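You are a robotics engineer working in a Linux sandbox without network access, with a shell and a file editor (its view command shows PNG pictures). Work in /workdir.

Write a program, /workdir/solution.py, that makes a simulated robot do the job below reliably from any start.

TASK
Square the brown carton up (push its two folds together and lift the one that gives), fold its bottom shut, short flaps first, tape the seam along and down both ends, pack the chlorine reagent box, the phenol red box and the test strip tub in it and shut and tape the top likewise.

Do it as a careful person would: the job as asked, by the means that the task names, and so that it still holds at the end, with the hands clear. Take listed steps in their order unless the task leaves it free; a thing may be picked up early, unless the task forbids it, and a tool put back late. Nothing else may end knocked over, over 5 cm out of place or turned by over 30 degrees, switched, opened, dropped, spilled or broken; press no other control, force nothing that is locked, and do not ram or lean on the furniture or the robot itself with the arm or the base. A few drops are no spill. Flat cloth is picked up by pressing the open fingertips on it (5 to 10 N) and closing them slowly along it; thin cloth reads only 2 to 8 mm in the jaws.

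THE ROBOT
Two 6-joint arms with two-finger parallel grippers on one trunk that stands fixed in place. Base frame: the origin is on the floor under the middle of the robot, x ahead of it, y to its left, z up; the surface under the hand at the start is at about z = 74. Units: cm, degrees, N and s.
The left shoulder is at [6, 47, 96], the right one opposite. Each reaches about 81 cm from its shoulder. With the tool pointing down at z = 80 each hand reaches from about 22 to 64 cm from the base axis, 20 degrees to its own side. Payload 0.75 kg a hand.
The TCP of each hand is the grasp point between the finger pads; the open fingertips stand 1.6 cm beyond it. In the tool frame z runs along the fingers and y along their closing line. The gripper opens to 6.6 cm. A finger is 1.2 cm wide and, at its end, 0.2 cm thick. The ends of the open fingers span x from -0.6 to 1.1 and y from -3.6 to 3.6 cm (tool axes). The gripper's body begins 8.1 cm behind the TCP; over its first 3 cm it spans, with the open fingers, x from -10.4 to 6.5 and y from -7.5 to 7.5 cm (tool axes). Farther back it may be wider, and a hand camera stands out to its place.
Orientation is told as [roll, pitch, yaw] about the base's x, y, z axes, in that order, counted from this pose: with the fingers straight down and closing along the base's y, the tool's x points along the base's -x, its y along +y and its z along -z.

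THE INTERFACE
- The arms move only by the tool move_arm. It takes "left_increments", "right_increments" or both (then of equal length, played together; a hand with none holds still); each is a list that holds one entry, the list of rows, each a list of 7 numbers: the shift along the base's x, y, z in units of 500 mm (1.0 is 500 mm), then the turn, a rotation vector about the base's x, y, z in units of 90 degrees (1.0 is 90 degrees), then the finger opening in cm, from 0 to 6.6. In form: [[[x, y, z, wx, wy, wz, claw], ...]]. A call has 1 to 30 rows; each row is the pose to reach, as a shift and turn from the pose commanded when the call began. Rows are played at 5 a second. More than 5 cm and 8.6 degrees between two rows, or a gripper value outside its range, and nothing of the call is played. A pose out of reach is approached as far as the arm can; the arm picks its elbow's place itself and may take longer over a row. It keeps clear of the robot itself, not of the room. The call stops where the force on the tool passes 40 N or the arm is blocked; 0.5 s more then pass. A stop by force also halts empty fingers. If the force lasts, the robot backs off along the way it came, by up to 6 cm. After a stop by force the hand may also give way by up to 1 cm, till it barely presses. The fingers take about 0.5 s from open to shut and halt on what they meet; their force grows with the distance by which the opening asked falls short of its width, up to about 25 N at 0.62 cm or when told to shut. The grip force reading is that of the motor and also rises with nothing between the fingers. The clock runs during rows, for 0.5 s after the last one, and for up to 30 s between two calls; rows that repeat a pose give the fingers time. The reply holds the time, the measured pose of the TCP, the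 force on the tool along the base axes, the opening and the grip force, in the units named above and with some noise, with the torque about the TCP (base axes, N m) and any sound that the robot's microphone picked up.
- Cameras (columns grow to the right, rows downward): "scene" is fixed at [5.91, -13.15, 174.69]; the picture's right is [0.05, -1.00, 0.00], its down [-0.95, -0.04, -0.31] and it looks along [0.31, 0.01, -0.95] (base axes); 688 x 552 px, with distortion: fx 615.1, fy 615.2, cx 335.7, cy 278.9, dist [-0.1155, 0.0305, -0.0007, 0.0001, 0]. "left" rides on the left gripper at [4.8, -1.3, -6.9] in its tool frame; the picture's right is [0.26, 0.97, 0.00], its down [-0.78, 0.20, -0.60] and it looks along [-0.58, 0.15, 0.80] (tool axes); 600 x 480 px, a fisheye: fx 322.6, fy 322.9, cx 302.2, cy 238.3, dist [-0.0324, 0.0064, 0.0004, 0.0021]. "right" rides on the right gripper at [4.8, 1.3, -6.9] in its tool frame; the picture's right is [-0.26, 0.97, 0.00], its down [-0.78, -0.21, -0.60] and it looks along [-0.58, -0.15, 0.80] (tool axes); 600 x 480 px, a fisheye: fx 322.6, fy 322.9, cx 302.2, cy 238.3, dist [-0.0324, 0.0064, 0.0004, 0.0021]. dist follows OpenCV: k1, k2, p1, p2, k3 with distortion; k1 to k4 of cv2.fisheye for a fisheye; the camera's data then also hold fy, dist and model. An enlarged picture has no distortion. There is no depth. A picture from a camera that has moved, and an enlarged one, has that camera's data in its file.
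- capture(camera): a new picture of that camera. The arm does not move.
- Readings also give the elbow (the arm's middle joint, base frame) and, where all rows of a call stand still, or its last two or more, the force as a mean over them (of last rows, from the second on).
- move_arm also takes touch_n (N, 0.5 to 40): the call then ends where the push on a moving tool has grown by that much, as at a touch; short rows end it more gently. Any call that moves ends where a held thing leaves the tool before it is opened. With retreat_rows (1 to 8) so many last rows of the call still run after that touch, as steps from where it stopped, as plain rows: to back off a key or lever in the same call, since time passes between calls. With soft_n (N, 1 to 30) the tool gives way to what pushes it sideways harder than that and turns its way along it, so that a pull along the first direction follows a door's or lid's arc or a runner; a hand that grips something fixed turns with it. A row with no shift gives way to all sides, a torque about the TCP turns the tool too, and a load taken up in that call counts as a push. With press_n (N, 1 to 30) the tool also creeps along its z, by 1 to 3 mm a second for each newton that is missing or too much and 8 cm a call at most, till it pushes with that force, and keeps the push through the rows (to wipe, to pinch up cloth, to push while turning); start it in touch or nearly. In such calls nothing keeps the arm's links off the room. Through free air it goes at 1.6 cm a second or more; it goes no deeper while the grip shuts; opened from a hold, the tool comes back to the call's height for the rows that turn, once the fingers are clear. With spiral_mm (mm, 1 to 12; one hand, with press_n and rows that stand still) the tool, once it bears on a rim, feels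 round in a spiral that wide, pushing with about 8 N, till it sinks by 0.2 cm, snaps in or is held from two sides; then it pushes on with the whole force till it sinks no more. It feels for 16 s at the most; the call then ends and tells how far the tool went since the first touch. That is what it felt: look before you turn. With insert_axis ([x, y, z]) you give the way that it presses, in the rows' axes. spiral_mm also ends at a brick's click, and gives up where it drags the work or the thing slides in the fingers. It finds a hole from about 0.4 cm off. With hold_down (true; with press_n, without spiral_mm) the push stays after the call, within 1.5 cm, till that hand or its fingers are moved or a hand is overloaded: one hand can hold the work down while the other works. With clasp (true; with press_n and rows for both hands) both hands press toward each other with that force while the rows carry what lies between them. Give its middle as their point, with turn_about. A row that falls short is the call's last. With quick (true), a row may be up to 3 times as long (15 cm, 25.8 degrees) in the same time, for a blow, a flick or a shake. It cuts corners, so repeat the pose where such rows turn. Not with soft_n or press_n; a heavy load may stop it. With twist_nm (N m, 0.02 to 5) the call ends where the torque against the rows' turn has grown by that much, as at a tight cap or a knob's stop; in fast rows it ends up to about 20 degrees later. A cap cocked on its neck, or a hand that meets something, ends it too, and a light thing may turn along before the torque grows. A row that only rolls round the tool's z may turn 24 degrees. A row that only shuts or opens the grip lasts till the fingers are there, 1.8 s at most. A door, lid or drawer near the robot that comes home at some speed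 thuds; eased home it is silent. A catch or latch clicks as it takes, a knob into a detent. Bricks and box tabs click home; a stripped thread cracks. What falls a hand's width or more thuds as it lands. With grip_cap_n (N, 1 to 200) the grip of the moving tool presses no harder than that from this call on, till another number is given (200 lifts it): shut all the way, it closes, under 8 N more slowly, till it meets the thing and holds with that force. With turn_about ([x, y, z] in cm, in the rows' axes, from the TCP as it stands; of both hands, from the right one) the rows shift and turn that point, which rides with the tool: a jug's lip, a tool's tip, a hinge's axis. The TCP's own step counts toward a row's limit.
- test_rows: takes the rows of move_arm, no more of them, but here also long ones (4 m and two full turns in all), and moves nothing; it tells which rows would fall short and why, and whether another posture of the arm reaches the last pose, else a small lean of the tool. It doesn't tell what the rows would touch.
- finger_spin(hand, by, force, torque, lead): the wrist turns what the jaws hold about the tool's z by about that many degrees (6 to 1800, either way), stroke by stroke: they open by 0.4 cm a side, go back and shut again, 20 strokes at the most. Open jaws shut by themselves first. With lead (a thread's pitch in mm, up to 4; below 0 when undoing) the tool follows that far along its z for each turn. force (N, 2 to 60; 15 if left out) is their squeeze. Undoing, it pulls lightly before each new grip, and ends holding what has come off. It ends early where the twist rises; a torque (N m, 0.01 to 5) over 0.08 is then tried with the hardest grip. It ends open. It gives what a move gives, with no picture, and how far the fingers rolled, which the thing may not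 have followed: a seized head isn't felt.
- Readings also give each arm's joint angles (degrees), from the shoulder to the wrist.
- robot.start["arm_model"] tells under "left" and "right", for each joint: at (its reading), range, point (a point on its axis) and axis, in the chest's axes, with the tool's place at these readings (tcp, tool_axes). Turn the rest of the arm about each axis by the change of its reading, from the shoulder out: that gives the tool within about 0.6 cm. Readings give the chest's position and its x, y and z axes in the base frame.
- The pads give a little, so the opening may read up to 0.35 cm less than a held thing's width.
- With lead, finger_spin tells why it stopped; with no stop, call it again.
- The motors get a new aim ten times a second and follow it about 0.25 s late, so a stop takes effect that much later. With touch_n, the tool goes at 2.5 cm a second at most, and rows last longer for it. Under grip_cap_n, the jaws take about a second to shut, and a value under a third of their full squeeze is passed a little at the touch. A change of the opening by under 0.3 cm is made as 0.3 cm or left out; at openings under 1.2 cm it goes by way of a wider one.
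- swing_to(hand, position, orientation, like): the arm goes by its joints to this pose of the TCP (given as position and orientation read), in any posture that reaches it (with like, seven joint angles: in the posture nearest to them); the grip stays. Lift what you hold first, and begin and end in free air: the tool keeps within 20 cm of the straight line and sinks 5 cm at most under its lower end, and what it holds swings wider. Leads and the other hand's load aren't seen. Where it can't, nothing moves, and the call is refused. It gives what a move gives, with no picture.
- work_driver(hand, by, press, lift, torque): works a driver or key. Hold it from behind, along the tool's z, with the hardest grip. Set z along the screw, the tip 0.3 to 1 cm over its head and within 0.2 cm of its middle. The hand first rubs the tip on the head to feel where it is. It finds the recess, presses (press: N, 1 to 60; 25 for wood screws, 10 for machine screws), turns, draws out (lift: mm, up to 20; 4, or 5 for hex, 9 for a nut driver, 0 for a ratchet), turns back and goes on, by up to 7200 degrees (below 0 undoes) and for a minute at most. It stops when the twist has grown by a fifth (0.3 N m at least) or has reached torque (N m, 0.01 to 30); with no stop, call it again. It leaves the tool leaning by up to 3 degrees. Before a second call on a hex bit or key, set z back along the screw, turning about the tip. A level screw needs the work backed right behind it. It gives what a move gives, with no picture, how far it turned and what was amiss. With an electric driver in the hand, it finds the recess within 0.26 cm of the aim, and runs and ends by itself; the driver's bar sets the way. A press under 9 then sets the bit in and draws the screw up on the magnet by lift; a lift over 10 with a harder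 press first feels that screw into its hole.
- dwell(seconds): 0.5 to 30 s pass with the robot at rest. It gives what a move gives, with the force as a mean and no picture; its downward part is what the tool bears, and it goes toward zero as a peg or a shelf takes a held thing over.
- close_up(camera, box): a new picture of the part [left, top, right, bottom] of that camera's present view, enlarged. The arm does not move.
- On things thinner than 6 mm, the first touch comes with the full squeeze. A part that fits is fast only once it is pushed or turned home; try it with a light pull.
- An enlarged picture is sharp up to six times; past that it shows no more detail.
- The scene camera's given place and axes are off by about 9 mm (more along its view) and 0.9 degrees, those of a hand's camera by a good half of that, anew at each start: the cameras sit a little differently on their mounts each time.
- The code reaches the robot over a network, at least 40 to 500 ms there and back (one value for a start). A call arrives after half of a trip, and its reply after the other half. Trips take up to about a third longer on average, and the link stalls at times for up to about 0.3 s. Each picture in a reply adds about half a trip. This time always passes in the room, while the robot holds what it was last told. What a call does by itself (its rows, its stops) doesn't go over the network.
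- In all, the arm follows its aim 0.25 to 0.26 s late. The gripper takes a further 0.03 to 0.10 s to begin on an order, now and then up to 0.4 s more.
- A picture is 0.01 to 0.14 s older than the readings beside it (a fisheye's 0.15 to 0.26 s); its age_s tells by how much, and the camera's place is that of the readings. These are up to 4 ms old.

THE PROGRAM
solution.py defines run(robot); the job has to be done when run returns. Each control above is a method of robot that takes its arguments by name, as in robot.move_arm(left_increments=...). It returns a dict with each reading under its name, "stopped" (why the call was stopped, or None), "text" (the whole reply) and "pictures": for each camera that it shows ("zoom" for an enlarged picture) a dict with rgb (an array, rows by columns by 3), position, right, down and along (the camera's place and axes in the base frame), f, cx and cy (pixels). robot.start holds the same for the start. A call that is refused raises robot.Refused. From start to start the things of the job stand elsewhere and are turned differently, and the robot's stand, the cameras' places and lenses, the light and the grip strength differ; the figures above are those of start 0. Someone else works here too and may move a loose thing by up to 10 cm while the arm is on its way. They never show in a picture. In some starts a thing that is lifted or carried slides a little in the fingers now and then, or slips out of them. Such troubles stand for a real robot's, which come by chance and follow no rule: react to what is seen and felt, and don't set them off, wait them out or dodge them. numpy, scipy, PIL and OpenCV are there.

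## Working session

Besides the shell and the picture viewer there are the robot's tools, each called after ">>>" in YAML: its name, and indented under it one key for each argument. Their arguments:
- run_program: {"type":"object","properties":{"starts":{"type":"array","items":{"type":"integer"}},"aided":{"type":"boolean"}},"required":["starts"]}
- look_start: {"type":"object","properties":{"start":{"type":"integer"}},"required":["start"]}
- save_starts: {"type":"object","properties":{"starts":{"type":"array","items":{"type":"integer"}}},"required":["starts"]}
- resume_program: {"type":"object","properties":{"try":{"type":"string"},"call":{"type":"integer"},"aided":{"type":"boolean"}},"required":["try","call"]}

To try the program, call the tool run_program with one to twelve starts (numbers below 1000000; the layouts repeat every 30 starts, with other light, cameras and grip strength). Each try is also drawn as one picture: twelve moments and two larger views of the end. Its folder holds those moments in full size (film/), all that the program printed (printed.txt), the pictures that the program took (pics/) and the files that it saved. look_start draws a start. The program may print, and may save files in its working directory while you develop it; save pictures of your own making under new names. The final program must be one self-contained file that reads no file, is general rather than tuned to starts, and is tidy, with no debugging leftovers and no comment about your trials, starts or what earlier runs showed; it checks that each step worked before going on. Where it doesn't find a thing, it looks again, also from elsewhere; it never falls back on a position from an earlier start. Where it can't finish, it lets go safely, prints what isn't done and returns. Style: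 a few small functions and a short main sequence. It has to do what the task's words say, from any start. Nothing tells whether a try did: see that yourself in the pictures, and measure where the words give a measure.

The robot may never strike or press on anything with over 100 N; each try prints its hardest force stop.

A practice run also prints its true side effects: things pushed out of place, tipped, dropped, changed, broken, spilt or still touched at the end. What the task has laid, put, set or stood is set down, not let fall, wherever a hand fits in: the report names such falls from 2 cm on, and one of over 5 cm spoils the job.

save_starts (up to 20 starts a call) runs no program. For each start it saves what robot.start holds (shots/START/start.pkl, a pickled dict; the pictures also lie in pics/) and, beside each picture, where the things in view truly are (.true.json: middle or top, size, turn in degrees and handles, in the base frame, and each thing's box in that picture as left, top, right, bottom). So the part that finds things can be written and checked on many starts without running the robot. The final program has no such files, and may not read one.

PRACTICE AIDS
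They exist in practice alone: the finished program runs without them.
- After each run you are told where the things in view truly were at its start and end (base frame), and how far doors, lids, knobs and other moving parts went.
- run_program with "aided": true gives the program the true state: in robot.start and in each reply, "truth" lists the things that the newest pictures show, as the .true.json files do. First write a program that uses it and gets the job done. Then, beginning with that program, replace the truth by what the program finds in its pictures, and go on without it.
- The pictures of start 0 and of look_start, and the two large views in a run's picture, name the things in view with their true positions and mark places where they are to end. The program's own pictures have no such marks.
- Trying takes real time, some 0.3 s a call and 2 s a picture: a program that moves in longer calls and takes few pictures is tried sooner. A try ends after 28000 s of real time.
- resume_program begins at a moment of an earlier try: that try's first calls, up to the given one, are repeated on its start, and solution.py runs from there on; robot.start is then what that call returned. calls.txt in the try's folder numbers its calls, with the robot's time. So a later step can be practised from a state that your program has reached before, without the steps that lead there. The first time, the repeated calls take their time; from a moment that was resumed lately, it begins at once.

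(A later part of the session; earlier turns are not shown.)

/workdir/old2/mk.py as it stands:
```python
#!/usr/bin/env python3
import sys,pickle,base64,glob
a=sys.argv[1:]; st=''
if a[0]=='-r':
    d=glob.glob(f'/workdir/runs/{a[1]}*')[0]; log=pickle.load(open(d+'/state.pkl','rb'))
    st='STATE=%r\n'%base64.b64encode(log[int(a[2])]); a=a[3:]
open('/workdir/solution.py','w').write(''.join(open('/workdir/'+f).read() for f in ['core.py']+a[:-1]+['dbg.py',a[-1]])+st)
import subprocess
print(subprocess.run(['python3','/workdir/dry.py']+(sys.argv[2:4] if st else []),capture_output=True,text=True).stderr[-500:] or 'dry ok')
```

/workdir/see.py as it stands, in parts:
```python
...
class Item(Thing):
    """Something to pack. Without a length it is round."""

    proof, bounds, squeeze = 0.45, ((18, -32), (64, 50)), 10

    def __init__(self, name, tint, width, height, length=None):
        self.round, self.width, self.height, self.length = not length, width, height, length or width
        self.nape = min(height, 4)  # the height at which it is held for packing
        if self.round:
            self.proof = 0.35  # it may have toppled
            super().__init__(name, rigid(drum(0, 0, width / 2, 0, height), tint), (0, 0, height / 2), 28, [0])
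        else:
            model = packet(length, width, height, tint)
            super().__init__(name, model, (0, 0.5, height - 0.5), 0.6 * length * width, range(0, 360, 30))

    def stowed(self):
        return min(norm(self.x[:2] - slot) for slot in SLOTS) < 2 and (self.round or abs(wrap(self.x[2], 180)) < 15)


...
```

```bash
cd /workdir && cat dbg.py mk.py dry.py x1.py; cat lg tr_ ms st.py
```

```text
# ---- dev harness
import pickle, base64, time, traceback, sys
from PIL import Image
np.set_printoptions(precision=2,suppress=True,linewidth=200)
class D: known={}; fresh=set(); base=0; calls=0; log={}; last=None; t=0; finds=0; heard=[]; shots=0
LOG=sys.stdout if 'dry' in __import__('os').getcwd() else open('log.txt','w')
def say(*a): print(f'[{D.base+D.calls}]',' '.join(' '.join(str(x) for x in a).split()).replace('[ ','[').replace('. ',' ').replace('.]',']').replace(' ]',']'),file=LOG,flush=True)
class Spy:
    def __init__(s,r): s.r=r; s.start=r.start; s.Refused=r.Refused; s.see(r.start)
    def see(s,r):
        if 'truth' in r: D.known.update({t['name']:t for t in r['truth']}); D.fresh={t['name'] for t in r['truth']}
        if 'left_position' in r: D.last={k:v for k,v in r.items() if k!='pictures'}
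        h=[l[7:] for l in r.get('text','').split('\n') if l.startswith('heard')]; D.heard+=h
        if r.get('stopped'): say('STOP',r['stopped'][:130])
        elif ' short' in r.get('text',''): say('TEXT',[l[:200] for l in r['text'].split('\n') if 'short' in l])
    def __getattr__(s,n):
        def f(**k):
            r=getattr(s.r,n)(**k); D.calls+=1
            if D.calls>globals().get('CAP',1e9): say('CAP'); raise SystemExit
            s.see(r); return r
        return f
def flaps():
    fl={}
    for n,t in D.known.items():
        n=n.split()
        if n[0]=='brown' and 'now' in t:
            k=''.join(w[0] for w in n[2:]); fl['W' if k[1]=='w' else k[:2]]=180-t['now'] if k=='bw' else t['now']
    return ' '.join(f'{k}={v:.0f}' for k,v in sorted(fl.items()) if abs(v)>0.7)
def true_x(th):
    t=D.known.get({'carton':'brown carton','tape gun':'blue tape gun'}.get(th.name,th.name))
    if not t: return None
    if th.name!='carton': return vec(*t['centre'][:2],t['yaw'])
    if len(th.x)==4: return vec(*t['centre'][:2],t['yaw']+90)
    l,r=(D.known.get(f'brown carton {s} wall') for s in ('left','right'))
    if l and r:
        l,r=vec(*l['centre']),vec(*r['centre']); return vec(*(l+r)[:2]/2,th.x[2]+wrap(heading(l-r)-90-th.x[2],180))
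def line(tag='',*arms):
    o=tag
    for a in arms: o+=f" {a.name[0].upper()}{a.pose[0].round(1)} e{a.error.round(1)} F{np.round(D.last[a.name+'_force'])}"+(f" w{a.width}" if a.grip<6.6 else '')
    t=D.known.get('brown carton'); h=D.heard[:]; D.heard.clear()
    say(o,f"C{t['centre']} y{t['yaw']:.0f} t{t['tilt']}" if t else '',flaps(),h or '')
def keep(file,views,**k):
    pickle.dump(dict(views=[(dict(v.lens,rgb=cv2.imencode('.jpg',v.lens['rgb'],[1,95])[1]),v.arm.name,v.q,v.arm.errors) for v in views],whites={v.arm.name:v.arm.whites[:15] for v in views},known=D.known,**k),open(file+'.pkl','wb'))
_fit=fit
def fit(*a,**k):
    x,D.support=_fit(*a,**k)
    D.fitx=x; D.best=max(getattr(D,'best',0),D.support)
    if len(x)>20: say('calib',D.support.round(2),len(a[0]),'L',x[3:18].round(1),'R',x[18:].round(1)); keep('calib',a[0])
    return x,D.support
_find=Thing.find
def find(th,views,*a,**k):
    x0=th.x.copy(); n=f'f{D.base+D.calls:04d}'; keep(n,views,name=th.name,x=x0,hinge=getattr(th,'hinge',None)); D.best=0
    try: r=_find(th,views,*a,**k)
    except Trouble: say('NOT FOUND',th.name,round(float(D.best),2),true_x(th)); raise
    t=true_x(th); d='?' if t is None else np.r_[th.x[:2]-t[:2],0 if 'tub' in th.name else wrap(th.x[2]-t[2])].round(1)
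    if th.name=='carton' and t is not None: D.gauge=vec(*d[:2],0)
    say('find',th.name[:6],''.join(v.arm.name[0] for v in views),th.x.round(1),'err',d,f's{D.best:.2f} moved {r:.1f}',flaps() if th.name=='carton' else '',*[h for h in D.heard if '=' in h]); D.heard[:]=[h for h in D.heard if '=' not in h]; return r
Thing.find=find
_stayed=Thing.stayed
def stayed(th,views):
    keep(f'f{D.base+D.calls:04d}',views,name=th.name,x=th.x,hinge=getattr(th,'hinge',None)); r=_stayed(th,views)
    if not r or D.support<0.7: say('stayed',r,round(float(D.support),2),(D.fitx-th.x).round(1))
    return r
Thing.stayed=stayed
_recover=recover
def recover(rig):
    e=sys.exc_info()[1]; say('TROUBLE',e,[f.name for f in traceback.extract_tb(e.__traceback__)][1:4] if e else ''); line('',*rig.arms)
    if globals().get('STRICT'): raise SystemExit
    _recover(rig)
_play=Rig.play
def play(rig,tracks,*a,**k):
    for arm,rows in tracks.items():
        for q in rows:
            if (q<JOINT_RANGE[:,0]-3).any() or (q>JOINT_RANGE[:,1]+3).any(): say('RANGE',arm.name,q.round(0),[f.name for f in traceback.extract_stack()][-5:-1]); break
    _play(rig,tracks,*a,**k); st=traceback.extract_stack(); fs=[f for f in st if f.name in TRACE]
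    if fs and 'brown carton' in D.known and not any(f.name in ('withdraw','swing','settle','rise') for f in st):
        f=fs[-1]; c=D.things[0]; t=true_x(c); P=c.pose; o=f'{f.name[:6]}:{(f.line or "")[4:22]}|'
        for arm in tracks: o+=f" {arm.name[0].upper()}{((arm.pose[0]-P[0])@P[1]).round(2)} e{(arm.error@P[1]).round(1)} F{np.round(D.last[arm.name+'_force'])}"+(f" w{arm.width}" if arm.grip<6.6 else '')
        h=D.heard[:]; D.heard.clear(); tt=D.known['brown carton']
        say(o,'C',np.r_[((vec(*t[:2],74)-P[0])@P[1])[:2],wrap(t[2]-c.x[2])].round(1) if t is not None else '',f"z{tt['centre'][2]} t{tt['tilt']}",flaps(),h or '')
Rig.play=play; TRACE=()
def snap(rig,c,name=None,at=None,half=90):
    v=rig.look(c)[0]; p=v.lens
    if at is not None:
        u,w=v.project(vec(*at)); H,W=p['rgb'].shape[:2]; hv=half*H/W; u=np.clip(u,half,W-half); w=np.clip(w,hv,H-hv)
        p=rig.robot.close_up(camera=c.name,box=[int(u-half),int(w-hv),int(u+half),int(w+hv)])['pictures']['zoom']
    if name is None: name=f'a{D.shots:02d}'; D.shots+=1
    Image.fromarray(p['rgb']).save(name+'.png'); keep(name,[v]); return v
def mark(rig,things,tag):
    st=([{k:v for k,v in o.__dict__.items() if k not in('model','robot','stand','left','right','arms')} for o in (rig.left,rig.right,rig,*things)],D.known,D.base+D.calls,D.last)
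    D.log[tag]=pickle.dumps(st); pickle.dump(D.log,open('state.pkl','wb'))
def run(robot):
    st=pickle.loads(base64.b64decode(STATE)) if 'STATE' in globals() else None
    if st and 'left_position' not in robot.start: robot.start=dict(st[3],**robot.start)
    robot=Spy(robot); rig=Rig(robot); carton,items,gun=Carton(),contents(),Gun(); things=[carton,*items,gun]
    if st:
        for o,d in zip((rig.left,rig.right,rig,*things),[d for d in st[0] if set(d)!={'errors'}]): o.__dict__.update(d)
        D.known,D.base=st[1],st[2]
        if len(carton.x)==7: carton.x=np.insert(carton.x,3,88); carton.spread=np.r_[carton.spread,12]
        if len(carton.x)>4: carton.model=standing(carton.hinge)
    D.rig,D.things=rig,things
    steps=work(rig,carton,items,gun)
    try:
        for i,(name,step,*args) in enumerate(steps):
            if i<FIRST: continue
            mark(rig,things,i); say(f'== {i} {name} t={D.last["clock"]:.0f}')
            if i>LAST: break
            attempt(rig,step,*args)
        else: mark(rig,things,len(steps)); say(f'== end t={D.last["clock"]:.0f}')
        if 'extra' in globals(): extra(rig,carton,items,gun)
    except Trouble as e: say('GAVE UP',e)
    except SystemExit: pass
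    except Exception:
        if LOG is sys.stdout: raise
        say('CRASH',traceback.format_exc()[-900:]); print('crash')
def scene(rig,tag=None):
    p=rig.robot.capture(camera='scene')['pictures']['scene']
    Image.fromarray(p['rgb']).save(f's{D.shots:02d}.png'); D.shots+=1
    if tag is not None: line(tag,*rig.arms)
def gtrue(rig,tag=''):
    """hold parameters from the truth"""
    arm=rig.right; g=D.known['blue tape gun']; p,R=arm.pose_at(arm.q); off=getattr(D,'gauge',ZERO)
    c=R.T@(vec(*g['centre'])+off-p); h=R.T@(vec(*g['handles'][0])+off-p)
    F=D.things[0].facing(ZERO,np.eye(3)); d=unit(c-h); n=unit(np.cross(d,Y)); n=n if n[2]<0 else -n
    x=rot(n,-11)@d; y=np.cross(n,x); G=np.column_stack([x,y,n]); tcp=vec(0,0,2.9)-G.T@c
    say(tag,f"p{np.degrees(np.arcsin(G[2,0])):.0f} k{-np.degrees(np.arcsin(G[1,0])):.0f}",(tcp-GRASP).round(1),'ro',((p+R@(c+G@(ROLLER-Z*2.9))-F[0])@F[1]).round(1),f"w{arm.width}",'' if 'blue tape gun' in D.fresh else 'STALE',D.heard[:] or ''); D.heard.clear()
    return tcp,G.T
_filled=filled
def filled(rig,carton):
    _l=rig.look; vs=[]; rig.look=lambda *a: vs.extend(_l(*a)) or vs
    a=_filled(rig,carton); del rig.look; keep(f'fill{D.base+D.calls:04d}',vs,x=carton.x); t=true_x(carton); o=''
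    if t is not None:
        T=on_table(*t[:2],wrap(t[2],90))
        for it in D.things[1:4]:
            k=D.known[it.name]; p=(vec(*k['centre'])-T[0])@T[1]
            if norm(p[:2])<13: o+=f" {it.name[:2]}{p.round(1)}y{wrap(k['yaw']-t[2],180):.0f}t{k['tilt']}"
    say('filled',a,o); return a
_bear=Rig.bear
def bear(rig,arm,force,most):
    _bear(rig,arm,force,most); f=traceback.extract_stack()[-2].name
    if f in('take_gun','loosen','stop_left_fold','drag'): D.heard.append(f'{f[:4]}{arm.name[0]}={arm.pose[0][2]-74:.2f}')
Rig.bear=bear
#!/usr/bin/env python3
"""mk.py [-r TRY STEP] [-l LAST] [-s] [extra.py]"""
import sys,pickle,base64,glob,subprocess
a=sys.argv[1:]; tail='FIRST,LAST=0,99\n'; first=0; last=99; st=''; ex=''; dry=[]
while a:
    k=a.pop(0)
    if k=='-r':
        d=glob.glob(f'/workdir/runs/{a.pop(0)}*')[0]; tag=a.pop(0); tag=int(tag) if tag.isdigit() else tag; b=pickle.load(open(d+'/state.pkl','rb'))[tag]
        first=tag if isinstance(tag,int) else 99; st+='STATE=%r\n'%base64.b64encode(b); print('resume',d.split('/')[-1],'call',pickle.loads(b)[2]); dry=[d.split('start')[-1]]
    elif k=='-l': last=int(a.pop(0))
    elif k=='-t': st+='TRACE=%r\n'%a.pop(0).split(',')
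    elif k=='-c': st+='CAP=%d\n'%int(a.pop(0))
    elif k=='-s': st+='STRICT=1\n'
    else: ex+=open(k).read()
src=''.join(open('/workdir/'+f).read() for f in ('core.py','see.py','job.py','main.py','dbg.py'))+ex+f'FIRST,LAST={first},{last}\n'+st
open('/workdir/solution.py','w').write(src)
r=subprocess.run(['python3','/workdir/dry.py']+dry,capture_output=True,text=True); print(r.stdout[-1500:],r.stderr[-1200:])
"""Runs solution.py against a mock that only follows the commands."""
import sys,pickle,glob,os,io,json,contextlib,numpy as np,runpy
os.makedirs('/tmp/dry',exist_ok=True); os.chdir('/tmp/dry')
for s in (sys.argv[1:] or ['12']):
    g=runpy.run_path('/workdir/solution.py'); g=g['run'].__globals__; vec=g['vec']
    st=pickle.load(open(f'/workdir/shots/{int(s)%30}/start.pkl','rb')); known=json.load(open('/workdir/v/layouts.json'))[str(int(s)%30)]
    class Mock:
        Refused=ZeroDivisionError
        def __init__(s): s.start=dict(st,truth=[])
        def __getattr__(s,n):
            def f(**k):
                for v in (k.get('left_increments'),k.get('right_increments')):
                    if v:
                        a=np.vstack([np.zeros(7),v[0]]); r=g['Rotation'].from_rotvec(a[:,3:6]*90,degrees=True)
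                        assert np.linalg.norm(np.diff(a[:,:3],axis=0),axis=1).max()*50<5 and np.degrees((r[1:]*r[:-1].inv()).magnitude()).max()<8.6,'row too long'
                return dict(s.start,stopped=None,text='',pictures=dict(st['pictures'],zoom=st['pictures']['scene']))
            return f
    rd=g['Arm'].read
    def read(s,r):
        if not hasattr(s,'joints'): return rd(s,r)
        s.q=s.joints; s.width=s.grip or getattr(g['D'],'width',0)
    g['Arm'].read=read
    def find(th,views,*a,**k):
        if not th.x[:2].any(): th.x[:3]=known[th.name]
        if hasattr(th,'width'): g['D'].width=th.width
        if th.name=='carton' and len(th.x)==4 and g['D'].calls>getattr(g['D'],'bore',1e9): th.x[:3]=44.2,-1,-2
        import traceback
        if th.name=='carton' and len(th.x)==4 and th.x[3]<6 and 'square' in [f.name for f in traceback.extract_stack()]:
            g['D'].sq=getattr(g['D'],'sq',0)+1
            if g['D'].sq>3: th.x[3]=10
        return 0
    g['Thing'].find=find
    g['Thing'].stayed=lambda *a:True
    def guesses(th,views,*a): find(th,views); return [th.x]
    g['Thing'].guesses=guesses
    def bear(rig,arm,force,most,**k): rig.go(arm,push=force); g['D'].bore=g['D'].calls
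    g['Rig'].bear=bear
    g['Rig'].look=lambda s,*c:[]
    g['fit']=lambda v,m,x,*a,**k:(np.array(x,float),1)
    g['keep']=lambda *a,**k:0; g['snap']=g['scene']=g['gtrue']=lambda *a,**k:0; g['STRICT']=1
    if os.path.exists('/workdir/dry_extra.py'): exec(open('/workdir/dry_extra.py').read())
    o=io.StringIO()
    g['LOG']=o
    try:
        with contextlib.redirect_stdout(o): g['run'](Mock())
    finally:
        L=o.getvalue().split('\n'); bad=[l for l in L if any(w in l for w in ('CRASH','RANGE','TROUBLE','GAVE','CLEAR'))]
        if os.environ.get('VERBOSE'): print(o.getvalue())
        print(s,'dry',[l for l in L if '==' in l][-1:],*bad[:5],sep='\n ' if bad else ' ')
_pl=Rig.play
def pl(rig,tracks,*a,**k):
    _pl(rig,tracks,*a,**k); st=traceback.extract_stack()
    fs=[f for f in st if f.name in ('tape_end','tape_seam','set_gun','take_gun','lay_strip','lift_gun','return_gun')]
    if fs and not any(f.name in('settle','search','bear','recover','reach_for') for f in st) and 'blue tape gun' in D.known and rig.right in tracks and D.things[0].hinge:
        c=D.things[0]; F=c.facing(ZERO,np.eye(3)); o=f'{(fs[-1].line or "")[4:30]}|'; arm=rig.right
        o+=f" {((arm.pose[0]-F[0])@F[1]).round(1)} e{(arm.error@F[1]).round(1)}"
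        gtrue(rig,o+f" T{D.last['right_ft_torque'][1]} F{norm(vec(*D.last['right_force'])):.0f} C{(true_x(c)-c.x[:3]+getattr(D,'gauge',0)).round(1)}")
    fs=[f for f in st if f.name=='lower_in']
    if fs and not any(f.name in('settle','search','pick','swivel') for f in st) and 'brown carton' in D.known:
        c=D.things[0]; F=c.facing(ZERO,np.eye(3)); arm=rig.left; t=true_x(c); T=on_table(*t[:2],wrap(t[2],90))
        o=f'{(fs[-1].line or "")[4:26]}| {((arm.pose[0]-F[0])@F[1]+Z*c.hinge).round(1)} e{(arm.error@F[1]).round(1)} F{np.round(D.last["left_force"])} w{arm.width} C{(t-c.x[:3]).round(1)}'
        for it in D.things[1:4]:
            k=D.known[it.name]; p=(vec(*k['centre'])-T[0])@T[1]
            if norm(p[:2])<13: o+=f" {it.name[:2]}{p.round(1)}y{wrap(k['yaw']-t[2],180):.0f}t{k['tilt']}"
        say(o,flaps().replace('bb=90','').replace('fb=90','').replace('lb=90','').replace('rb=90',''),D.heard[:] or ''); D.heard.clear()


Rig.play=pl
#!/bin/bash
# lg RUN [from-step] [n]
for d in runs/$1*; do echo "#### $d"; grep -v '|' $d/log.txt | cut -c1-150 | awk -v s="== ${2:-2} " 'index($0,s){p=1} p||/TROUB|NOT|stayed|STOP|TEXT/' | head -${3:-36}; done
#!/bin/bash
# tr_ RUN from to
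awk -F'[][]' -v a=$2 -v b=$3 '$2>=a && $2<=b' runs/$1*/log.txt | cut -c1-${4:-170}
#!/usr/bin/env python3
"""ms RUN glob [cols] [crop l,t,r,b] [size]"""
import sys,glob
from PIL import Image
a=sys.argv; fs=sorted(glob.glob(f'/workdir/runs/{a[1]}*/{a[2]}.png')); cols=int(a[3]) if len(a)>3 else 4
ims=[Image.open(f).convert('RGB') for f in fs]
if len(a)>4 and a[4]!='-': ims=[im.crop(tuple(map(int,a[4].split(',')))) for im in ims]
w=int(a[5]) if len(a)>5 else 1280//cols; h=w*ims[0].size[1]//ims[0].size[0]
W=Image.new('RGB',(w*min(cols,len(ims)),h*((len(ims)+cols-1)//cols)))
for i,im in enumerate(ims): W.paste(im.resize((w,h),Image.LANCZOS),(i%cols*w,i//cols*h))
W.save('/workdir/v/m.jpg',quality=90); print(len(ims))
import pickle,sys,glob
for d in sorted(glob.glob('runs/'+sys.argv[1]+'*')):
    st=pickle.load(open(d+'/state.pkl','rb')); last={}; print(d)
    for k,b in st.items():
        kn=pickle.loads(b)[1]
        for n in ('chlorine reagent box','phenol red box','test strip tub','blue tape gun'):
            t=kn.get(n)
            if t:
                v=(t['centre'],round(t['yaw']),t['tilt'])
                if n not in last or max(abs(a-b) for a,b in zip(v[0],last[n][0]))>0.45 or abs(v[2]-last[n][2])>3:
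                    if k>=int(sys.argv[2]): print(' ',k,n[:6],*v)
                last[n]=v
```

```bash
cd /workdir && sed -i 's/proof, bounds, squeeze = 0.45,/proof, bounds, squeeze = 0.42,/' see.py && python3 mk.py -c 1400 x1.py && nproc && time (seq 0 29 | xargs -P 4 -n 1 python3 dry.py 2>&1 | cut -c1-200 | grep -v CLEAR | head -80)
```

```text
12
 dry
 ['[424] == end t=0']
 [144] CLEAR left ['swing', 'pl', 'play'] [45.2 20.9 85] 78.4 38.9 56.1
 [144] CLEAR right ['swing', 'pl', 'play'] [43.6 -23 85] 78.4 36.6 53.8
 [246] CLEAR left ['swing', 'pl', 'play'] [39.7 11.2 86.8] 77.2 33.6 49.7
 [246] CLEAR right ['swing', 'pl', 'play'] [33.3 -25.2 86.8] 77.2 23.3 39.4
 
2
1
 dry
 ['[420] == end t=0']
2
 dry
 ['[423] == end t=0']
0
 dry
 ['[418] == end t=0']
3
 dry
 ['[427] == end t=0']
4
 dry
 ['[414] == end t=0']
6
 dry
 ['[419] == end t=0']
5
 dry
 ['[420] == end t=0']
7
 dry
 ['[424] == end t=0']
8
 dry
 ['[420] == end t=0']
11
 dry
 ['[414] == end t=0']
10
 dry
 ['[416] == end t=0']
9
 dry
 ['[421] == end t=0']
12
 dry
 ['[424] == end t=0']
13
 dry
 ['[422] == end t=0']
15
 dry
 ['[424] == end t=0']
14
 dry
 ['[427] == end t=0']
16
 dry
 ['[426] == end t=0']
18
 dry
 ['[424] == end t=0']
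17
 dry
 ['[432] == end t=0']
19
 dry
 ['[412] == end t=0']
20
 dry
 ['[423] == end t=0']
21
 dry
 ['[422] == end t=0']
22
 dry
 ['[423] == end t=0']
23
 dry
 ['[416] == end t=0']
24
 dry
 ['[424] == end t=0']
25
 dry
 ['[421] == end t=0']
26
 dry
real	1m56.525s
user	3m43.119s
sys	0m2.631s
```

```bash
cd /workdir && cat dry_extra.py
```

```text
_pl=g['_play']
def pl(rig,tracks,*a,**k):
    import traceback
    who=[f.name for f in traceback.extract_stack()]
    if 'swing' in who:
      for arm,rows in tracks.items():
        for q in rows:
            pose=arm.pose_at(q); P=np.vstack([g['point'](pose,g['BODY']),g['point'](pose,[[0,3.4,1.6],[0,-3.4,1.6]])]); x,y,z=P.T
            lim=79.5 if 'calibrate' in who else 79.2
            if z.min()<lim or ((x<19)&(z<84.2)).any() or ((x>61)&(y<10)&(z<75+(x-59)*1.3)).any():
                g['say']('CLEAR',arm.name,who[-5:-2],pose[0].round(1),z.min().round(1),x.min().round(1),x.max().round(1)); break
    return _pl(rig,tracks,*a,**k)
g['_play']=pl

_pl2=g['_play']
def pl2(rig,tracks,*a,**k):
    import traceback
    who=[f.name for f in traceback.extract_stack()]; c=g['D'].things[0]
    if 'swing' in who and c.x[:2].any():
      B=c.model.shape(c.x).reshape(-1,3); Bl=(B-c.pose[0])@c.pose[1]; lo,hi=Bl.min(0)-0.8,Bl.max(0)+0.8
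      for arm,rows in tracks.items():
        for q in rows:
            pose=arm.pose_at(q); w=arm.grip/2+0.2
            P=np.vstack([g['point'](pose,g['edge_points'](g['BODY'][None]).reshape(-1,3)),g['point'](pose,[[0,s*w,z] for s in(1,-1) for z in (1.6,-2,-5)])]); P=(P-c.pose[0])@c.pose[1]
            if ((P>lo)&(P<hi)).all(1).any(): g['say']('CLEAR carton',arm.name,who[-6:-2],pose[0].round(1)); break
    return _pl2(rig,tracks,*a,**k)
g['_play']=pl2

_tk=g['Rig'].take
def tk(rig,reply):
    _tk(rig,reply); rig.rips+=3
g['Rig'].take=tk
def filled(rig,carton):
    arm=rig.left; rig.swing({arm: g['aimed'](arm, vec(*carton.x[:2] - (1, 0), 78), g['rot'](g['Y'], 10) @ g['leaning'](arm, 12), 27)})
    g['D'].fl=getattr(g['D'],'fl',0)+1
    return (0 if g['D'].fl%2 else 20)
g['filled']=filled
```

>>> run_program:
  starts: [19,25,13,7,3,11,16,28]
  aided: true

```text
start 19: the program ran to its end; ended at 1526 s after 835 calls; force stops 0; side effects: none; picture: runs/114_start19/film.png
truly, at the start (base frame, cm): brown carton middle [30.9, -15.3, 74.2], turned -105.0 degrees; chlorine reagent box middle [48.4, 1.9, 75.7], turned -136.0 degrees; brown carton inside top [26.6, -14.1, 81.8], turned -105.0 degrees; phenol red box middle [39.3, 21.8, 75.5], turned -87.0 degrees; test strip tub middle [30.8, 8.1, 76.2], turned -159.0 degrees; brown carton back top flap middle [35.6, -32.0, 75.1], turned to 0.0 degrees (shut 90.0, open 0.0); brown carton front top flap middle [39.5, -17.6, 74.2], turned to 0.0 degrees (shut 90.0, open 0.0); brown carton left top flap middle [40.0, -14.1, 74.8], turned to 0.0 degrees (shut 90.0, open 0.0); leaflet middle [68.9, -24.2, 87.3], turned -90.0 degrees; brown carton back wall middle [27.0, -29.7, 75.1], turned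 to 178.0 degrees (shut 90.0, open 0.0); brown carton left wall middle [31.8, -11.9, 74.8], turned to 2.0 degrees (shut 90.0, open 0.0); brown carton back bottom flap middle [18.5, -27.4, 75.1], turned to 0.0 degrees (shut 90.0, open 0.0); brown carton front bottom flap middle [22.3, -12.9, 74.2], turned to 0.0 degrees (shut 90.0, open 0.0); brown carton left bottom flap middle [23.6, -9.7, 74.8], turned to 0.0 degrees (shut 90.0, open 0.0); blue tape gun middle [39.6, -63.0, 76.9], turned 2.0 degrees
truly, at the end (base frame, cm): brown carton middle [38.9, 0.8, 79.2], turned -13.0 degrees; brown carton back top flap middle [36.2, -10.5, 84.3], turned to 90.3 degrees (shut 90.0, open 0.0); brown carton back wall middle [35.4, -14.2, 79.2], turned to 89.4 degrees (shut 90.0, open 0.0); brown carton right top flap middle [44.4, -8.3, 83.9], turned to 90.0 degrees (shut 90.0, open 0.0); brown carton left top flap middle [30.0, -5.1, 83.9], turned to 90.0 degrees (shut 90.0, open 0.0); brown carton front top flap middle [38.1, -3.0, 84.3], turned to 90.3 degrees (shut 90.0, open 0.0); brown carton right wall middle [48.1, -9.2, 79.2], turned to 90.6 degrees (shut 90.0, open 0.0); brown carton left wall middle [26.2, -4.3, 79.2], turned to 90.6 degrees (shut 90.0, open 0.0); leaflet middle [68.9, -24.2, 87.3], turned -90.0 degrees
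truly, parts that move: brown carton back top flap turns from 90 (shut) to 0 (open) degrees: 0 at the start, -1.8 to 90.3 on the way, 90.3 at the end; brown carton front top flap turns from 90 (shut) to 0 (open) degrees: 0 at the start, -1.9 to 90.3 on the way, 90.3 at the end; brown carton left top flap turns from 90 (shut) to 0 (open) degrees: 0 at the start, 0 to 146.1 on the way, 90 at the end; brown carton back wall turns from 90 (shut) to 0 (open) degrees: 178 at the start, 46.6 to 178 on the way, 89.4 at the end; brown carton left wall turns from 90 (shut) to 0 (open) degrees: 2 at the start, 2 to 133.4 on the way, 90.6 at the end; brown carton back bottom flap turns from 90 (shut) to 0 (open) degrees: 0 at the start, -1.4 to 90.3 on the way, 90 at the end; brown carton front bottom flap turns from 90 (shut) to 0 (open) degrees: 0 at the start, -1.5 to 90.3 on the way, 90 at the end; brown carton left bottom flap turns from 90 (shut) to 0 (open) degrees: 0 at the start, 0 to 141.3 on the way, 89.7 at the end

start 25: the program ran to its end; ended at 1401 s after 753 calls; force stops 1, the hardest at 46 N; side effects: none; picture: runs/114_start25/film.png
truly, at the start (base frame, cm): brown carton middle [44.2, -10.9, 74.2], turned -81.0 degrees; chlorine reagent box middle [30.1, 6.3, 75.7], turned 69.0 degrees; brown carton inside top [39.8, -11.6, 81.8], turned -81.0 degrees; phenol red box middle [43.1, 17.0, 75.5], turned 9.0 degrees; test strip tub middle [53.7, 19.9, 76.2], turned 125.0 degrees; brown carton back bottom flap middle [37.8, -27.1, 75.1], turned to 0.0 degrees (shut 90.0, open 0.0); brown carton front bottom flap middle [35.5, -12.3, 74.2], turned to 0.0 degrees (shut 90.0, open 0.0); brown carton back wall middle [46.6, -25.7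, 75.1], turned to 178.0 degrees (shut 90.0, open 0.0); brown carton left bottom flap middle [35.3, -8.8, 74.8], turned to 0.0 degrees (shut 90.0, open 0.0); brown carton left wall middle [43.7, -7.4, 74.8], turned to 2.0 degrees (shut 90.0, open 0.0); brown carton back top flap middle [55.4, -24.3, 75.1], turned to 0.0 degrees (shut 90.0, open 0.0); brown carton front top flap middle [53.0, -9.5, 74.2], turned to 0.0 degrees (shut 90.0, open 0.0); brown carton left top flap middle [52.1, -6.1, 74.8], turned to 0.0 degrees (shut 90.0, open 0.0)
truly, at the end (base frame, cm): brown carton middle [38.5, 0.7, 79.2], turned -9.0 degrees; brown carton back top flap middle [37.0, -10.7, 84.3], turned to 90.3 degrees (shut 90.0, open 0.0); brown carton back wall middle [36.4, -14.5, 79.2], turned to 90.7 degrees (shut 90.0, open 0.0); brown carton left top flap middle [30.2, -5.7, 83.9], turned to 90.0 degrees (shut 90.0, open 0.0); brown carton right top flap middle [44.7, -8.0, 83.9], turned to 90.0 degrees (shut 90.0, open 0.0); brown carton front top flap middle [38.0, -3.0, 84.3], turned to 90.0 degrees (shut 90.0, open 0.0); brown carton left wall middle [26.4, -5.2, 79.2], turned to 89.3 degrees (shut 90.0, open 0.0); brown carton right wall middle [48.5, -8.6, 79.2], turned to 89.3 degrees (shut 90.0, open 0.0)
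truly, parts that move: brown carton back bottom flap turns from 90 (shut) to 0 (open) degrees: 0 at the start, -1.3 to 90.3 on the way, 90 at the end; brown carton front bottom flap turns from 90 (shut) to 0 (open) degrees: 0 at the start, -1.4 to 90.3 on the way, 90 at the end; brown carton back wall turns from 90 (shut) to 0 (open) degrees: 178 at the start, 51.8 to 178 on the way, 90.7 at the end; brown carton left bottom flap turns from 90 (shut) to 0 (open) degrees: 0 at the start, 0 to 145 on the way, 89.7 at the end; brown carton left wall turns from 90 (shut) to 0 (open) degrees: 2 at the start, 2 to 128.2 on the way, 89.3 at the end; brown carton back top flap turns from 90 (shut) to 0 (open) degrees: 0 at the start, -2 to 90.3 on the way, 90.3 at the end; brown carton front top flap turns from 90 (shut) to 0 (open) degrees: 0 at the start, -3.6 to 90.3 on the way, 90 at the end; brown carton left top flap turns from 90 (shut) to 0 (open) degrees: 0 at the start, 0 to 145.3 on the way, 90 at the end

start 13: the program ran to its end; ended at 1395 s after 751 calls; force stops 0; side effects: none; picture: runs/114_start13/film.png
truly, at the start (base frame, cm): brown carton middle [40.1, -20.3, 74.2], turned -109.0 degrees; chlorine reagent box middle [36.3, 9.6, 75.7], turned 173.0 degrees; brown carton inside top [35.8, -18.9, 81.8], turned -109.0 degrees; phenol red box middle [33.9, 27.4, 75.5], turned 100.0 degrees; test strip tub middle [57.9, 5.2, 76.2], turned 112.0 degrees; brown carton left wall middle [41.2, -17.0, 74.8], turned to 2.0 degrees (shut 90.0, open 0.0); brown carton left top flap middle [49.2, -19.7, 74.8], turned to 0.0 degrees (shut 90.0, open 0.0); brown carton front top flap middle [48.5, -23.1, 74.2], turned to 0.0 degrees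 (shut 90.0, open 0.0); brown carton left bottom flap middle [33.1, -14.2, 74.8], turned to 0.0 degrees (shut 90.0, open 0.0); brown carton front bottom flap middle [31.6, -17.4, 74.2], turned to 0.0 degrees (shut 90.0, open 0.0); brown carton back wall middle [35.2, -34.5, 75.1], turned to 178.0 degrees (shut 90.0, open 0.0); brown carton back top flap middle [43.6, -37.3, 75.1], turned to 0.0 degrees (shut 90.0, open 0.0); brown carton back bottom flap middle [26.8, -31.6, 75.1], turned to 0.0 degrees (shut 90.0, open 0.0); leaflet middle [76.0, -24.2, 87.3], turned -90.0 degrees
truly, at the end (base frame, cm): brown carton middle [38.0, 1.4, 79.2], turned -13.0 degrees; brown carton back top flap middle [35.2, -9.8, 84.4], turned to 90.3 degrees (shut 90.0, open 0.0); brown carton back wall middle [34.4, -13.5, 79.3], turned to 89.5 degrees (shut 90.0, open 0.0); brown carton right top flap middle [43.4, -7.7, 84.0], turned to 90.0 degrees (shut 90.0, open 0.0); brown carton left top flap middle [29.0, -4.4, 84.0], turned to 90.0 degrees (shut 90.0, open 0.0); brown carton front top flap middle [37.1, -2.3, 84.3], turned to 90.3 degrees (shut 90.0, open 0.0); brown carton right wall middle [47.1, -8.6, 79.3], turned to 90.5 degrees (shut 90.0, open 0.0); brown carton left wall middle [25.3, -3.5, 79.3], turned to 90.5 degrees (shut 90.0, open 0.0)
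truly, parts that move: brown carton left wall turns from 90 (shut) to 0 (open) degrees: 2 at the start, 2 to 132.9 on the way, 90.5 at the end; brown carton left top flap turns from 90 (shut) to 0 (open) degrees: 0 at the start, 0 to 145.7 on the way, 90 at the end; brown carton front top flap turns from 90 (shut) to 0 (open) degrees: 0 at the start, -5.9 to 90.3 on the way, 90.3 at the end; brown carton left bottom flap turns from 90 (shut) to 0 (open) degrees: 0 at the start, 0 to 145.2 on the way, 89.7 at the end; brown carton front bottom flap turns from 90 (shut) to 0 (open) degrees: 0 at the start, -1.6 to 90.3 on the way, 89.6 at the end; brown carton back wall turns from 90 (shut) to 0 (open) degrees: 178 at the start, 47.1 to 178 on the way, 89.5 at the end; brown carton back top flap turns from 90 (shut) to 0 (open) degrees: 0 at the start, -2.3 to 90.3 on the way, 90.3 at the end; brown carton back bottom flap turns from 90 (shut) to 0 (open) degrees: 0 at the start, -1.5 to 90.3 on the way, 89.6 at the end

start 7: the program ran to its end; ended at 1536 s after 839 calls; force stops 2, the hardest at 43 N; side effects: none; picture: runs/114_start7/film.png
truly, at the start (base frame, cm): brown carton middle [39.1, -16.7, 74.2], turned -90.0 degrees; chlorine reagent box middle [29.5, 9.5, 75.7], turned 29.0 degrees; brown carton inside top [34.6, -16.7, 81.8], turned -90.0 degrees; phenol red box middle [36.2, 20.6, 75.5], turned 39.0 degrees; test strip tub middle [54.4, 0.2, 76.2], turned 81.0 degrees; brown carton left wall middle [39.1, -13.2, 74.8], turned to 2.0 degrees (shut 90.0, open 0.0); brown carton left bottom flap middle [30.6, -13.2, 74.8], turned to 0.0 degrees (shut 90.0, open 0.0); brown carton front bottom flap middle [30.2,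 -16.7, 74.2], turned to 0.0 degrees (shut 90.0, open 0.0); brown carton back wall middle [39.1, -31.7, 75.1], turned to 178.0 degrees (shut 90.0, open 0.0); brown carton left top flap middle [47.6, -13.2, 74.8], turned to 0.0 degrees (shut 90.0, open 0.0); brown carton front top flap middle [48.0, -16.7, 74.2], turned to 0.0 degrees (shut 90.0, open 0.0); brown carton back bottom flap middle [30.2, -31.7, 75.1], turned to 0.0 degrees (shut 90.0, open 0.0); brown carton back top flap middle [48.0, -31.7, 75.1], turned to 0.0 degrees (shut 90.0, open 0.0); leaflet middle [76.0, -24.2, 87.3], turned -90.0 degrees
truly, at the end (base frame, cm): brown carton middle [39.6, 2.0, 79.2], turned -14.0 degrees; brown carton back top flap middle [36.9, -8.9, 84.9], turned to 90.3 degrees (shut 90.0, open 0.0); brown carton back wall middle [36.0, -12.9, 80.0], turned to 90.1 degrees (shut 90.0, open 0.0); brown carton right top flap middle [45.0, -6.9, 84.3], turned to 90.0 degrees (shut 90.0, open 0.0); brown carton left top flap middle [30.7, -3.5, 84.3], turned to 90.0 degrees (shut 90.0, open 0.0); brown carton front top flap middle [38.7, -1.4, 84.5], turned to 89.5 degrees (shut 90.0, open 0.0); brown carton right wall middle [48.6, -8.0, 79.6], turned to 89.9 degrees (shut 90.0, open 0.0); brown carton left wall middle [26.9, -2.8, 79.6], turned to 89.9 degrees (shut 90.0, open 0.0)
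truly, parts that move: brown carton left wall turns from 90 (shut) to 0 (open) degrees: 2 at the start, 2 to 128.7 on the way, 89.9 at the end; brown carton left bottom flap turns from 90 (shut) to 0 (open) degrees: 0 at the start, 0 to 144.9 on the way, 89.5 at the end; brown carton front bottom flap turns from 90 (shut) to 0 (open) degrees: 0 at the start, -1.5 to 90.3 on the way, 87 at the end; brown carton back wall turns from 90 (shut) to 0 (open) degrees: 178 at the start, 51.3 to 178 on the way, 90.1 at the end; brown carton left top flap turns from 90 (shut) to 0 (open) degrees: 0 at the start, 0 to 145.7 on the way, 90 at the end; brown carton front top flap turns from 90 (shut) to 0 (open) degrees: 0 at the start, -4.6 to 89.5 on the way, 89.5 at the end; brown carton back bottom flap turns from 90 (shut) to 0 (open) degrees: 0 at the start, -1.4 to 90.3 on the way, 86.9 at the end; brown carton back top flap turns from 90 (shut) to 0 (open) degrees: 0 at the start, -2.2 to 90.3 on the way, 90.3 at the end

start 3: the program ran to its end; ended at 1321 s after 727 calls; force stops 0; side effects: none; picture: runs/114_start3/film.png
truly, at the start (base frame, cm): brown carton middle [38.4, -6.9, 74.2], turned -66.0 degrees; chlorine reagent box middle [35.1, 29.0, 75.7], turned 155.0 degrees; brown carton inside top [34.3, -8.7, 81.8], turned -66.0 degrees; phenol red box middle [52.6, 25.3, 75.5], turned -70.0 degrees; test strip tub middle [45.9, 14.7, 76.2], turned -118.0 degrees; brown carton left wall middle [36.9, -3.7, 74.8], turned to 2.0 degrees (shut 90.0, open 0.0); brown carton left bottom flap middle [29.2, -7.1, 74.8], turned to 0.0 degrees (shut 90.0, open 0.0); brown carton front bottom flap middle [30.2, -10.5, 74.2], turned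 to 0.0 degrees (shut 90.0, open 0.0); brown carton left top flap middle [44.7, -0.3, 74.8], turned to 0.0 degrees (shut 90.0, open 0.0); brown carton front top flap middle [46.5, -3.3, 74.2], turned to 0.0 degrees (shut 90.0, open 0.0); brown carton back wall middle [44.4, -20.6, 75.1], turned to 178.0 degrees (shut 90.0, open 0.0); brown carton back bottom flap middle [36.3, -24.2, 75.1], turned to 0.0 degrees (shut 90.0, open 0.0); brown carton back top flap middle [52.5, -17.0, 75.1], turned to 0.0 degrees (shut 90.0, open 0.0)
truly, at the end (base frame, cm): brown carton middle [38.3, 0.8, 79.2], turned -13.0 degrees; brown carton back top flap middle [35.7, -10.4, 84.3], turned to 89.6 degrees (shut 90.0, open 0.0); brown carton back wall middle [34.8, -14.1, 79.2], turned to 90.2 degrees (shut 90.0, open 0.0); brown carton right top flap middle [43.8, -8.4, 83.9], turned to 89.7 degrees (shut 90.0, open 0.0); brown carton left top flap middle [29.4, -5.0, 83.9], turned to 89.7 degrees (shut 90.0, open 0.0); brown carton front top flap middle [37.5, -2.9, 84.3], turned to 90.0 degrees (shut 90.0, open 0.0); brown carton right wall middle [47.5, -9.2, 79.2], turned to 89.8 degrees (shut 90.0, open 0.0); brown carton left wall middle [25.7, -4.1, 79.2], turned to 89.8 degrees (shut 90.0, open 0.0); blue tape gun middle [48.7, -43.3, 76.9], turned -14.0 degrees
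truly, parts that move: brown carton left wall turns from 90 (shut) to 0 (open) degrees: 2 at the start, 2 to 127.1 on the way, 89.8 at the end; brown carton left bottom flap turns from 90 (shut) to 0 (open) degrees: 0 at the start, 0 to 144.8 on the way, 89.7 at the end; brown carton front bottom flap turns from 90 (shut) to 0 (open) degrees: 0 at the start, -1 to 90.3 on the way, 90 at the end; brown carton left top flap turns from 90 (shut) to 0 (open) degrees: 0 at the start, 0 to 145.5 on the way, 89.7 at the end; brown carton front top flap turns from 90 (shut) to 0 (open) degrees: 0 at the start, -4.8 to 90.2 on the way, 90 at the end; brown carton back wall turns from 90 (shut) to 0 (open) degrees: 178 at the start, 52.9 to 178 on the way, 90.2 at the end; brown carton back bottom flap turns from 90 (shut) to 0 (open) degrees: 0 at the start, -0.6 to 90.3 on the way, 90 at the end; brown carton back top flap turns from 90 (shut) to 0 (open) degrees: 0 at the start, -2.4 to 90.3 on the way, 89.6 at the end

start 11: the program ran to its end; ended at 1454 s after 781 calls; force stops 0; side effects: none; picture: runs/114_start11/film.png
truly, at the start (base frame, cm): chlorine reagent box middle [50.7, 29.5, 75.7], turned -168.0 degrees; brown carton inside top [42.1, -10.7, 81.8], turned -99.0 degrees; phenol red box middle [29.4, 19.3, 75.5], turned 36.0 degrees; test strip tub middle [39.5, 11.3, 76.2], turned -99.0 degrees; brown carton back bottom flap middle [35.4, -24.8, 75.1], turned to 0.0 degrees (shut 90.0, open 0.0); brown carton front bottom flap middle [37.7, -10.0, 74.2], turned to 0.0 degrees (shut 90.0, open 0.0); brown carton left bottom flap middle [38.7, -6.6, 74.8], turned to 0.0 degrees (shut 90.0, open 0.0); brown carton back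 wall middle [44.2, -26.2, 75.1], turned to 178.0 degrees (shut 90.0, open 0.0); brown carton left wall middle [47.0, -7.9, 74.8], turned to 2.0 degrees (shut 90.0, open 0.0); brown carton left top flap middle [55.4, -9.2, 74.8], turned to 0.0 degrees (shut 90.0, open 0.0); brown carton back top flap middle [53.0, -27.6, 75.1], turned to 0.0 degrees (shut 90.0, open 0.0); brown carton front top flap middle [55.3, -12.8, 74.2], turned to 0.0 degrees (shut 90.0, open 0.0)
truly, at the end (base frame, cm): brown carton middle [36.4, -9.5, 79.2], turned 179.0 degrees; chlorine reagent box middle [28.7, -2.6, 76.4], turned -91.0 degrees; brown carton inside top [36.5, -1.8, 74.8], turned 179.0 degrees; phenol red box middle [39.0, -3.4, 76.1], turned 89.0 degrees; test strip tub middle [26.5, 25.9, 76.2], turned -82.0 degrees; brown carton front top flap middle [36.4, -9.5, 88.1], turned to -0.3 degrees (shut 90.0, open 0.0); brown carton back top flap middle [36.6, 5.9, 88.2], turned to -0.2 degrees (shut 90.0, open 0.0); brown carton right top flap middle [25.3, -1.7, 87.8], turned to -0.0 degrees (shut 90.0, open 0.0); brown carton back wall middle [36.6, 5.9, 79.3], turned to 89.9 degrees (shut 90.0, open 0.0); brown carton left top flap middle [47.7, -1.9, 87.8], turned to 0.0 degrees (shut 90.0, open 0.0); brown carton right wall middle [25.3, -1.7, 79.3], turned to 90.1 degrees (shut 90.0, open 0.0); brown carton front bottom flap middle [36.5, -5.7, 74.2], turned to 89.8 degrees (shut 90.0, open 0.0); brown carton back bottom flap middle [36.6, 2.1, 74.2], turned to 90.0 degrees (shut 90.0, open 0.0); brown carton left wall middle [47.7, -1.9, 79.3], turned to 90.1 degrees (shut 90.0, open 0.0); blue tape gun middle [50.7, -50.7, 76.9], turned 4.0 degrees; brown carton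 right bottom flap middle [29.2, -1.7, 74.6], turned to 89.7 degrees (shut 90.0, open 0.0)
truly, parts that move: brown carton back bottom flap turns from 90 (shut) to 0 (open) degrees: 0 at the start, -0.4 to 90.3 on the way, 90 at the end; brown carton front bottom flap turns from 90 (shut) to 0 (open) degrees: 0 at the start, -1.8 to 90.3 on the way, 89.8 at the end; brown carton left bottom flap turns from 90 (shut) to 0 (open) degrees: 0 at the start, 0 to 145.1 on the way, 89.7 at the end; brown carton back wall turns from 90 (shut) to 0 (open) degrees: 178 at the start, 46.1 to 178 on the way, 89.9 at the end; brown carton left wall turns from 90 (shut) to 0 (open) degrees: 2 at the start, 2 to 133.9 on the way, 90.1 at the end; brown carton left top flap turns from 90 (shut) to 0 (open) degrees: 0 at the start, 0 to 0 on the way, 0 at the end; brown carton back top flap turns from 90 (shut) to 0 (open) degrees: 0 at the start, -1.8 to 2.4 on the way, -0.2 at the end; brown carton front top flap turns from 90 (shut) to 0 (open) degrees: 0 at the start, -3.1 to 4.9 on the way, -0.3 at the end

start 16: the program ran to its end; ended at 1656 s after 812 calls; force stops 5, the hardest at 42 N; side effects: none; picture: runs/114_start16/film.png
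truly, at the start (base frame, cm): brown carton middle [37.3, -7.2, 74.2], turned -77.0 degrees; chlorine reagent box middle [32.0, 14.1, 75.7], turned -41.0 degrees; brown carton inside top [32.9, -8.2, 81.8], turned -77.0 degrees; phenol red box middle [43.4, 23.1, 75.5], turned -164.0 degrees; test strip tub middle [60.3, 2.5, 76.2], turned -67.0 degrees; brown carton back wall middle [40.6, -21.8, 75.1], turned to 178.0 degrees (shut 90.0, open 0.0); brown carton back bottom flap middle [32.0, -23.8, 75.1], turned to 0.0 degrees (shut 90.0, open 0.0); brown carton back top flap middle [49.3, -19.8, 75.1], turned to 0.0 degrees (shut 90.0, open 0.0); brown carton front bottom flap middle [28.6, -9.2, 74.2], turned to 0.0 degrees (shut 90.0, open 0.0); brown carton left wall middle [36.5, -3.8, 74.8], turned to 2.0 degrees (shut 90.0, open 0.0); brown carton front top flap middle [45.9, -5.2, 74.2], turned to 0.0 degrees (shut 90.0, open 0.0); brown carton left bottom flap middle [28.2, -5.7, 74.8], turned to 0.0 degrees (shut 90.0, open 0.0); brown carton left top flap middle [44.7, -1.9, 74.8], turned to 0.0 degrees (shut 90.0, open 0.0); blue tape gun middle [42.4, -51.0, 76.9], turned -4.0 degrees; leaflet middle [75.6, -20.8, 87.3], turned -91.0 degrees
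truly, at the end (base frame, cm): brown carton middle [37.4, -10.5, 79.2], turned -178.0 degrees; chlorine reagent box middle [27.1, 11.2, 75.7], turned -1.0 degrees; brown carton inside top [37.1, -2.8, 74.8], turned -178.0 degrees; phenol red box middle [27.2, 15.8, 75.5], turned -1.0 degrees; test strip tub middle [55.5, 26.2, 76.2], turned -84.0 degrees; brown carton front top flap middle [37.4, -10.5, 88.1], turned to -0.3 degrees (shut 90.0, open 0.0); brown carton back top flap middle [37.0, 4.8, 88.1], turned to 1.4 degrees (shut 90.0, open 0.0); brown carton right top flap middle [26.0, -3.3, 87.7], turned to -0.0 degrees (shut 90.0, open 0.0); brown carton left top flap middle [48.4, -2.4, 87.7], turned to 0.2 degrees (shut 90.0, open 0.0); brown carton back wall middle [37.0, 4.9, 79.2], turned to 89.2 degrees (shut 90.0, open 0.0); brown carton right wall middle [26.0, -3.3, 79.2], turned to 90.8 degrees (shut 90.0, open 0.0); blue tape gun middle [40.8, -50.5, 76.9], turned 4.0 degrees; brown carton front bottom flap middle [37.3, -6.7, 74.2], turned to 90.0 degrees (shut 90.0, open 0.0); brown carton left wall middle [48.4, -2.4, 79.2], turned to 90.8 degrees (shut 90.0, open 0.0); brown carton right bottom flap middle [29.9, -3.2, 74.5], turned to 89.7 degrees (shut 90.0, open 0.0); brown carton back bottom flap middle [37.2, 1.0, 74.2], turned to 90.0 degrees (shut 90.0, open 0.0)
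truly, parts that move: brown carton back wall turns from 90 (shut) to 0 (open) degrees: 178 at the start, 46.4 to 178 on the way, 89.2 at the end; brown carton back bottom flap turns from 90 (shut) to 0 (open) degrees: 0 at the start, -1.3 to 90.3 on the way, 90 at the end; brown carton back top flap turns from 90 (shut) to 0 (open) degrees: 0 at the start, -1 to 7.8 on the way, 1.4 at the end; brown carton front bottom flap turns from 90 (shut) to 0 (open) degrees: 0 at the start, -0.5 to 90.3 on the way, 90 at the end; brown carton left wall turns from 90 (shut) to 0 (open) degrees: 2 at the start, 2 to 133.6 on the way, 90.8 at the end; brown carton front top flap turns from 90 (shut) to 0 (open) degrees: 0 at the start, -4.4 to 4.7 on the way, -0.3 at the end; brown carton left bottom flap turns from 90 (shut) to 0 (open) degrees: 0 at the start, 0 to 144.9 on the way, 89.7 at the end; brown carton left top flap turns from 90 (shut) to 0 (open) degrees: 0 at the start, 0 to 0.2 on the way, 0.2 at the end

start 28: the program ran to its end; ended at 1626 s after 866 calls; force stops 0; side effects: none; picture: runs/114_start28/film.png
truly, at the start (base frame, cm): brown carton middle [34.4, -10.8, 74.2], turned -56.0 degrees; chlorine reagent box middle [28.3, 16.6, 75.7], turned -123.0 degrees; brown carton inside top [30.7, -13.3, 81.8], turned -56.0 degrees; phenol red box middle [39.0, 33.8, 75.5], turned 96.0 degrees; test strip tub middle [50.1, 11.0, 76.2], turned -36.0 degrees; brown carton left bottom flap middle [25.4, -12.6, 74.8], turned to 0.0 degrees (shut 90.0, open 0.0); brown carton left wall middle [32.5, -7.9, 74.8], turned to 2.0 degrees (shut 90.0, open 0.0); brown carton front bottom flap middle [27.0, -15.8, 74.2], turned to 0.0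 degrees (shut 90.0, open 0.0); brown carton left top flap middle [39.5, -3.2, 74.8], turned to 0.0 degrees (shut 90.0, open 0.0); brown carton front top flap middle [41.8, -5.9, 74.2], turned to 0.0 degrees (shut 90.0, open 0.0); brown carton back bottom flap middle [35.4, -28.2, 75.1], turned to 0.0 degrees (shut 90.0, open 0.0); brown carton back wall middle [42.7, -23.3, 75.1], turned to 178.0 degrees (shut 90.0, open 0.0); brown carton back top flap middle [50.1, -18.3, 75.1], turned to 0.0 degrees (shut 90.0, open 0.0)
truly, at the end (base frame, cm): brown carton middle [38.5, 1.7, 79.2], turned -12.0 degrees; brown carton back top flap middle [36.1, -9.3, 84.7], turned to 90.3 degrees (shut 90.0, open 0.0); brown carton back wall middle [35.2, -13.3, 79.9], turned to 89.4 degrees (shut 90.0, open 0.0); brown carton right top flap middle [44.2, -7.0, 84.2], turned to 90.0 degrees (shut 90.0, open 0.0); brown carton left top flap middle [29.7, -4.2, 84.2], turned to 90.0 degrees (shut 90.0, open 0.0); brown carton front top flap middle [37.8, -1.8, 84.5], turned to 89.5 degrees (shut 90.0, open 0.0); blue tape gun middle [42.5, -44.3, 76.9], turned -14.0 degrees; brown carton right wall middle [47.8, -8.1, 79.5], turned to 90.6 degrees (shut 90.0, open 0.0); brown carton left wall middle [25.9, -3.5, 79.5], turned to 90.6 degrees (shut 90.0, open 0.0)
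truly, parts that move: brown carton left bottom flap turns from 90 (shut) to 0 (open) degrees: 0 at the start, 0 to 140.1 on the way, 89.6 at the end; brown carton left wall turns from 90 (shut) to 0 (open) degrees: 2 at the start, 2 to 128.9 on the way, 90.6 at the end; brown carton front bottom flap turns from 90 (shut) to 0 (open) degrees: 0 at the start, -1.3 to 90.3 on the way, 87.7 at the end; brown carton left top flap turns from 90 (shut) to 0 (open) degrees: 0 at the start, 0 to 145 on the way, 90 at the end; brown carton front top flap turns from 90 (shut) to 0 (open) degrees: 0 at the start, -1.8 to 89.6 on the way, 89.5 at the end; brown carton back bottom flap turns from 90 (shut) to 0 (open) degrees: 0 at the start, -1.4 to 90.3 on the way, 87.6 at the end; brown carton back wall turns from 90 (shut) to 0 (open) degrees: 178 at the start, 51.1 to 178 on the way, 89.4 at the end; brown carton back top flap turns from 90 (shut) to 0 (open) degrees: 0 at the start, -2.6 to 90.3 on the way, 90.3 at the end
```

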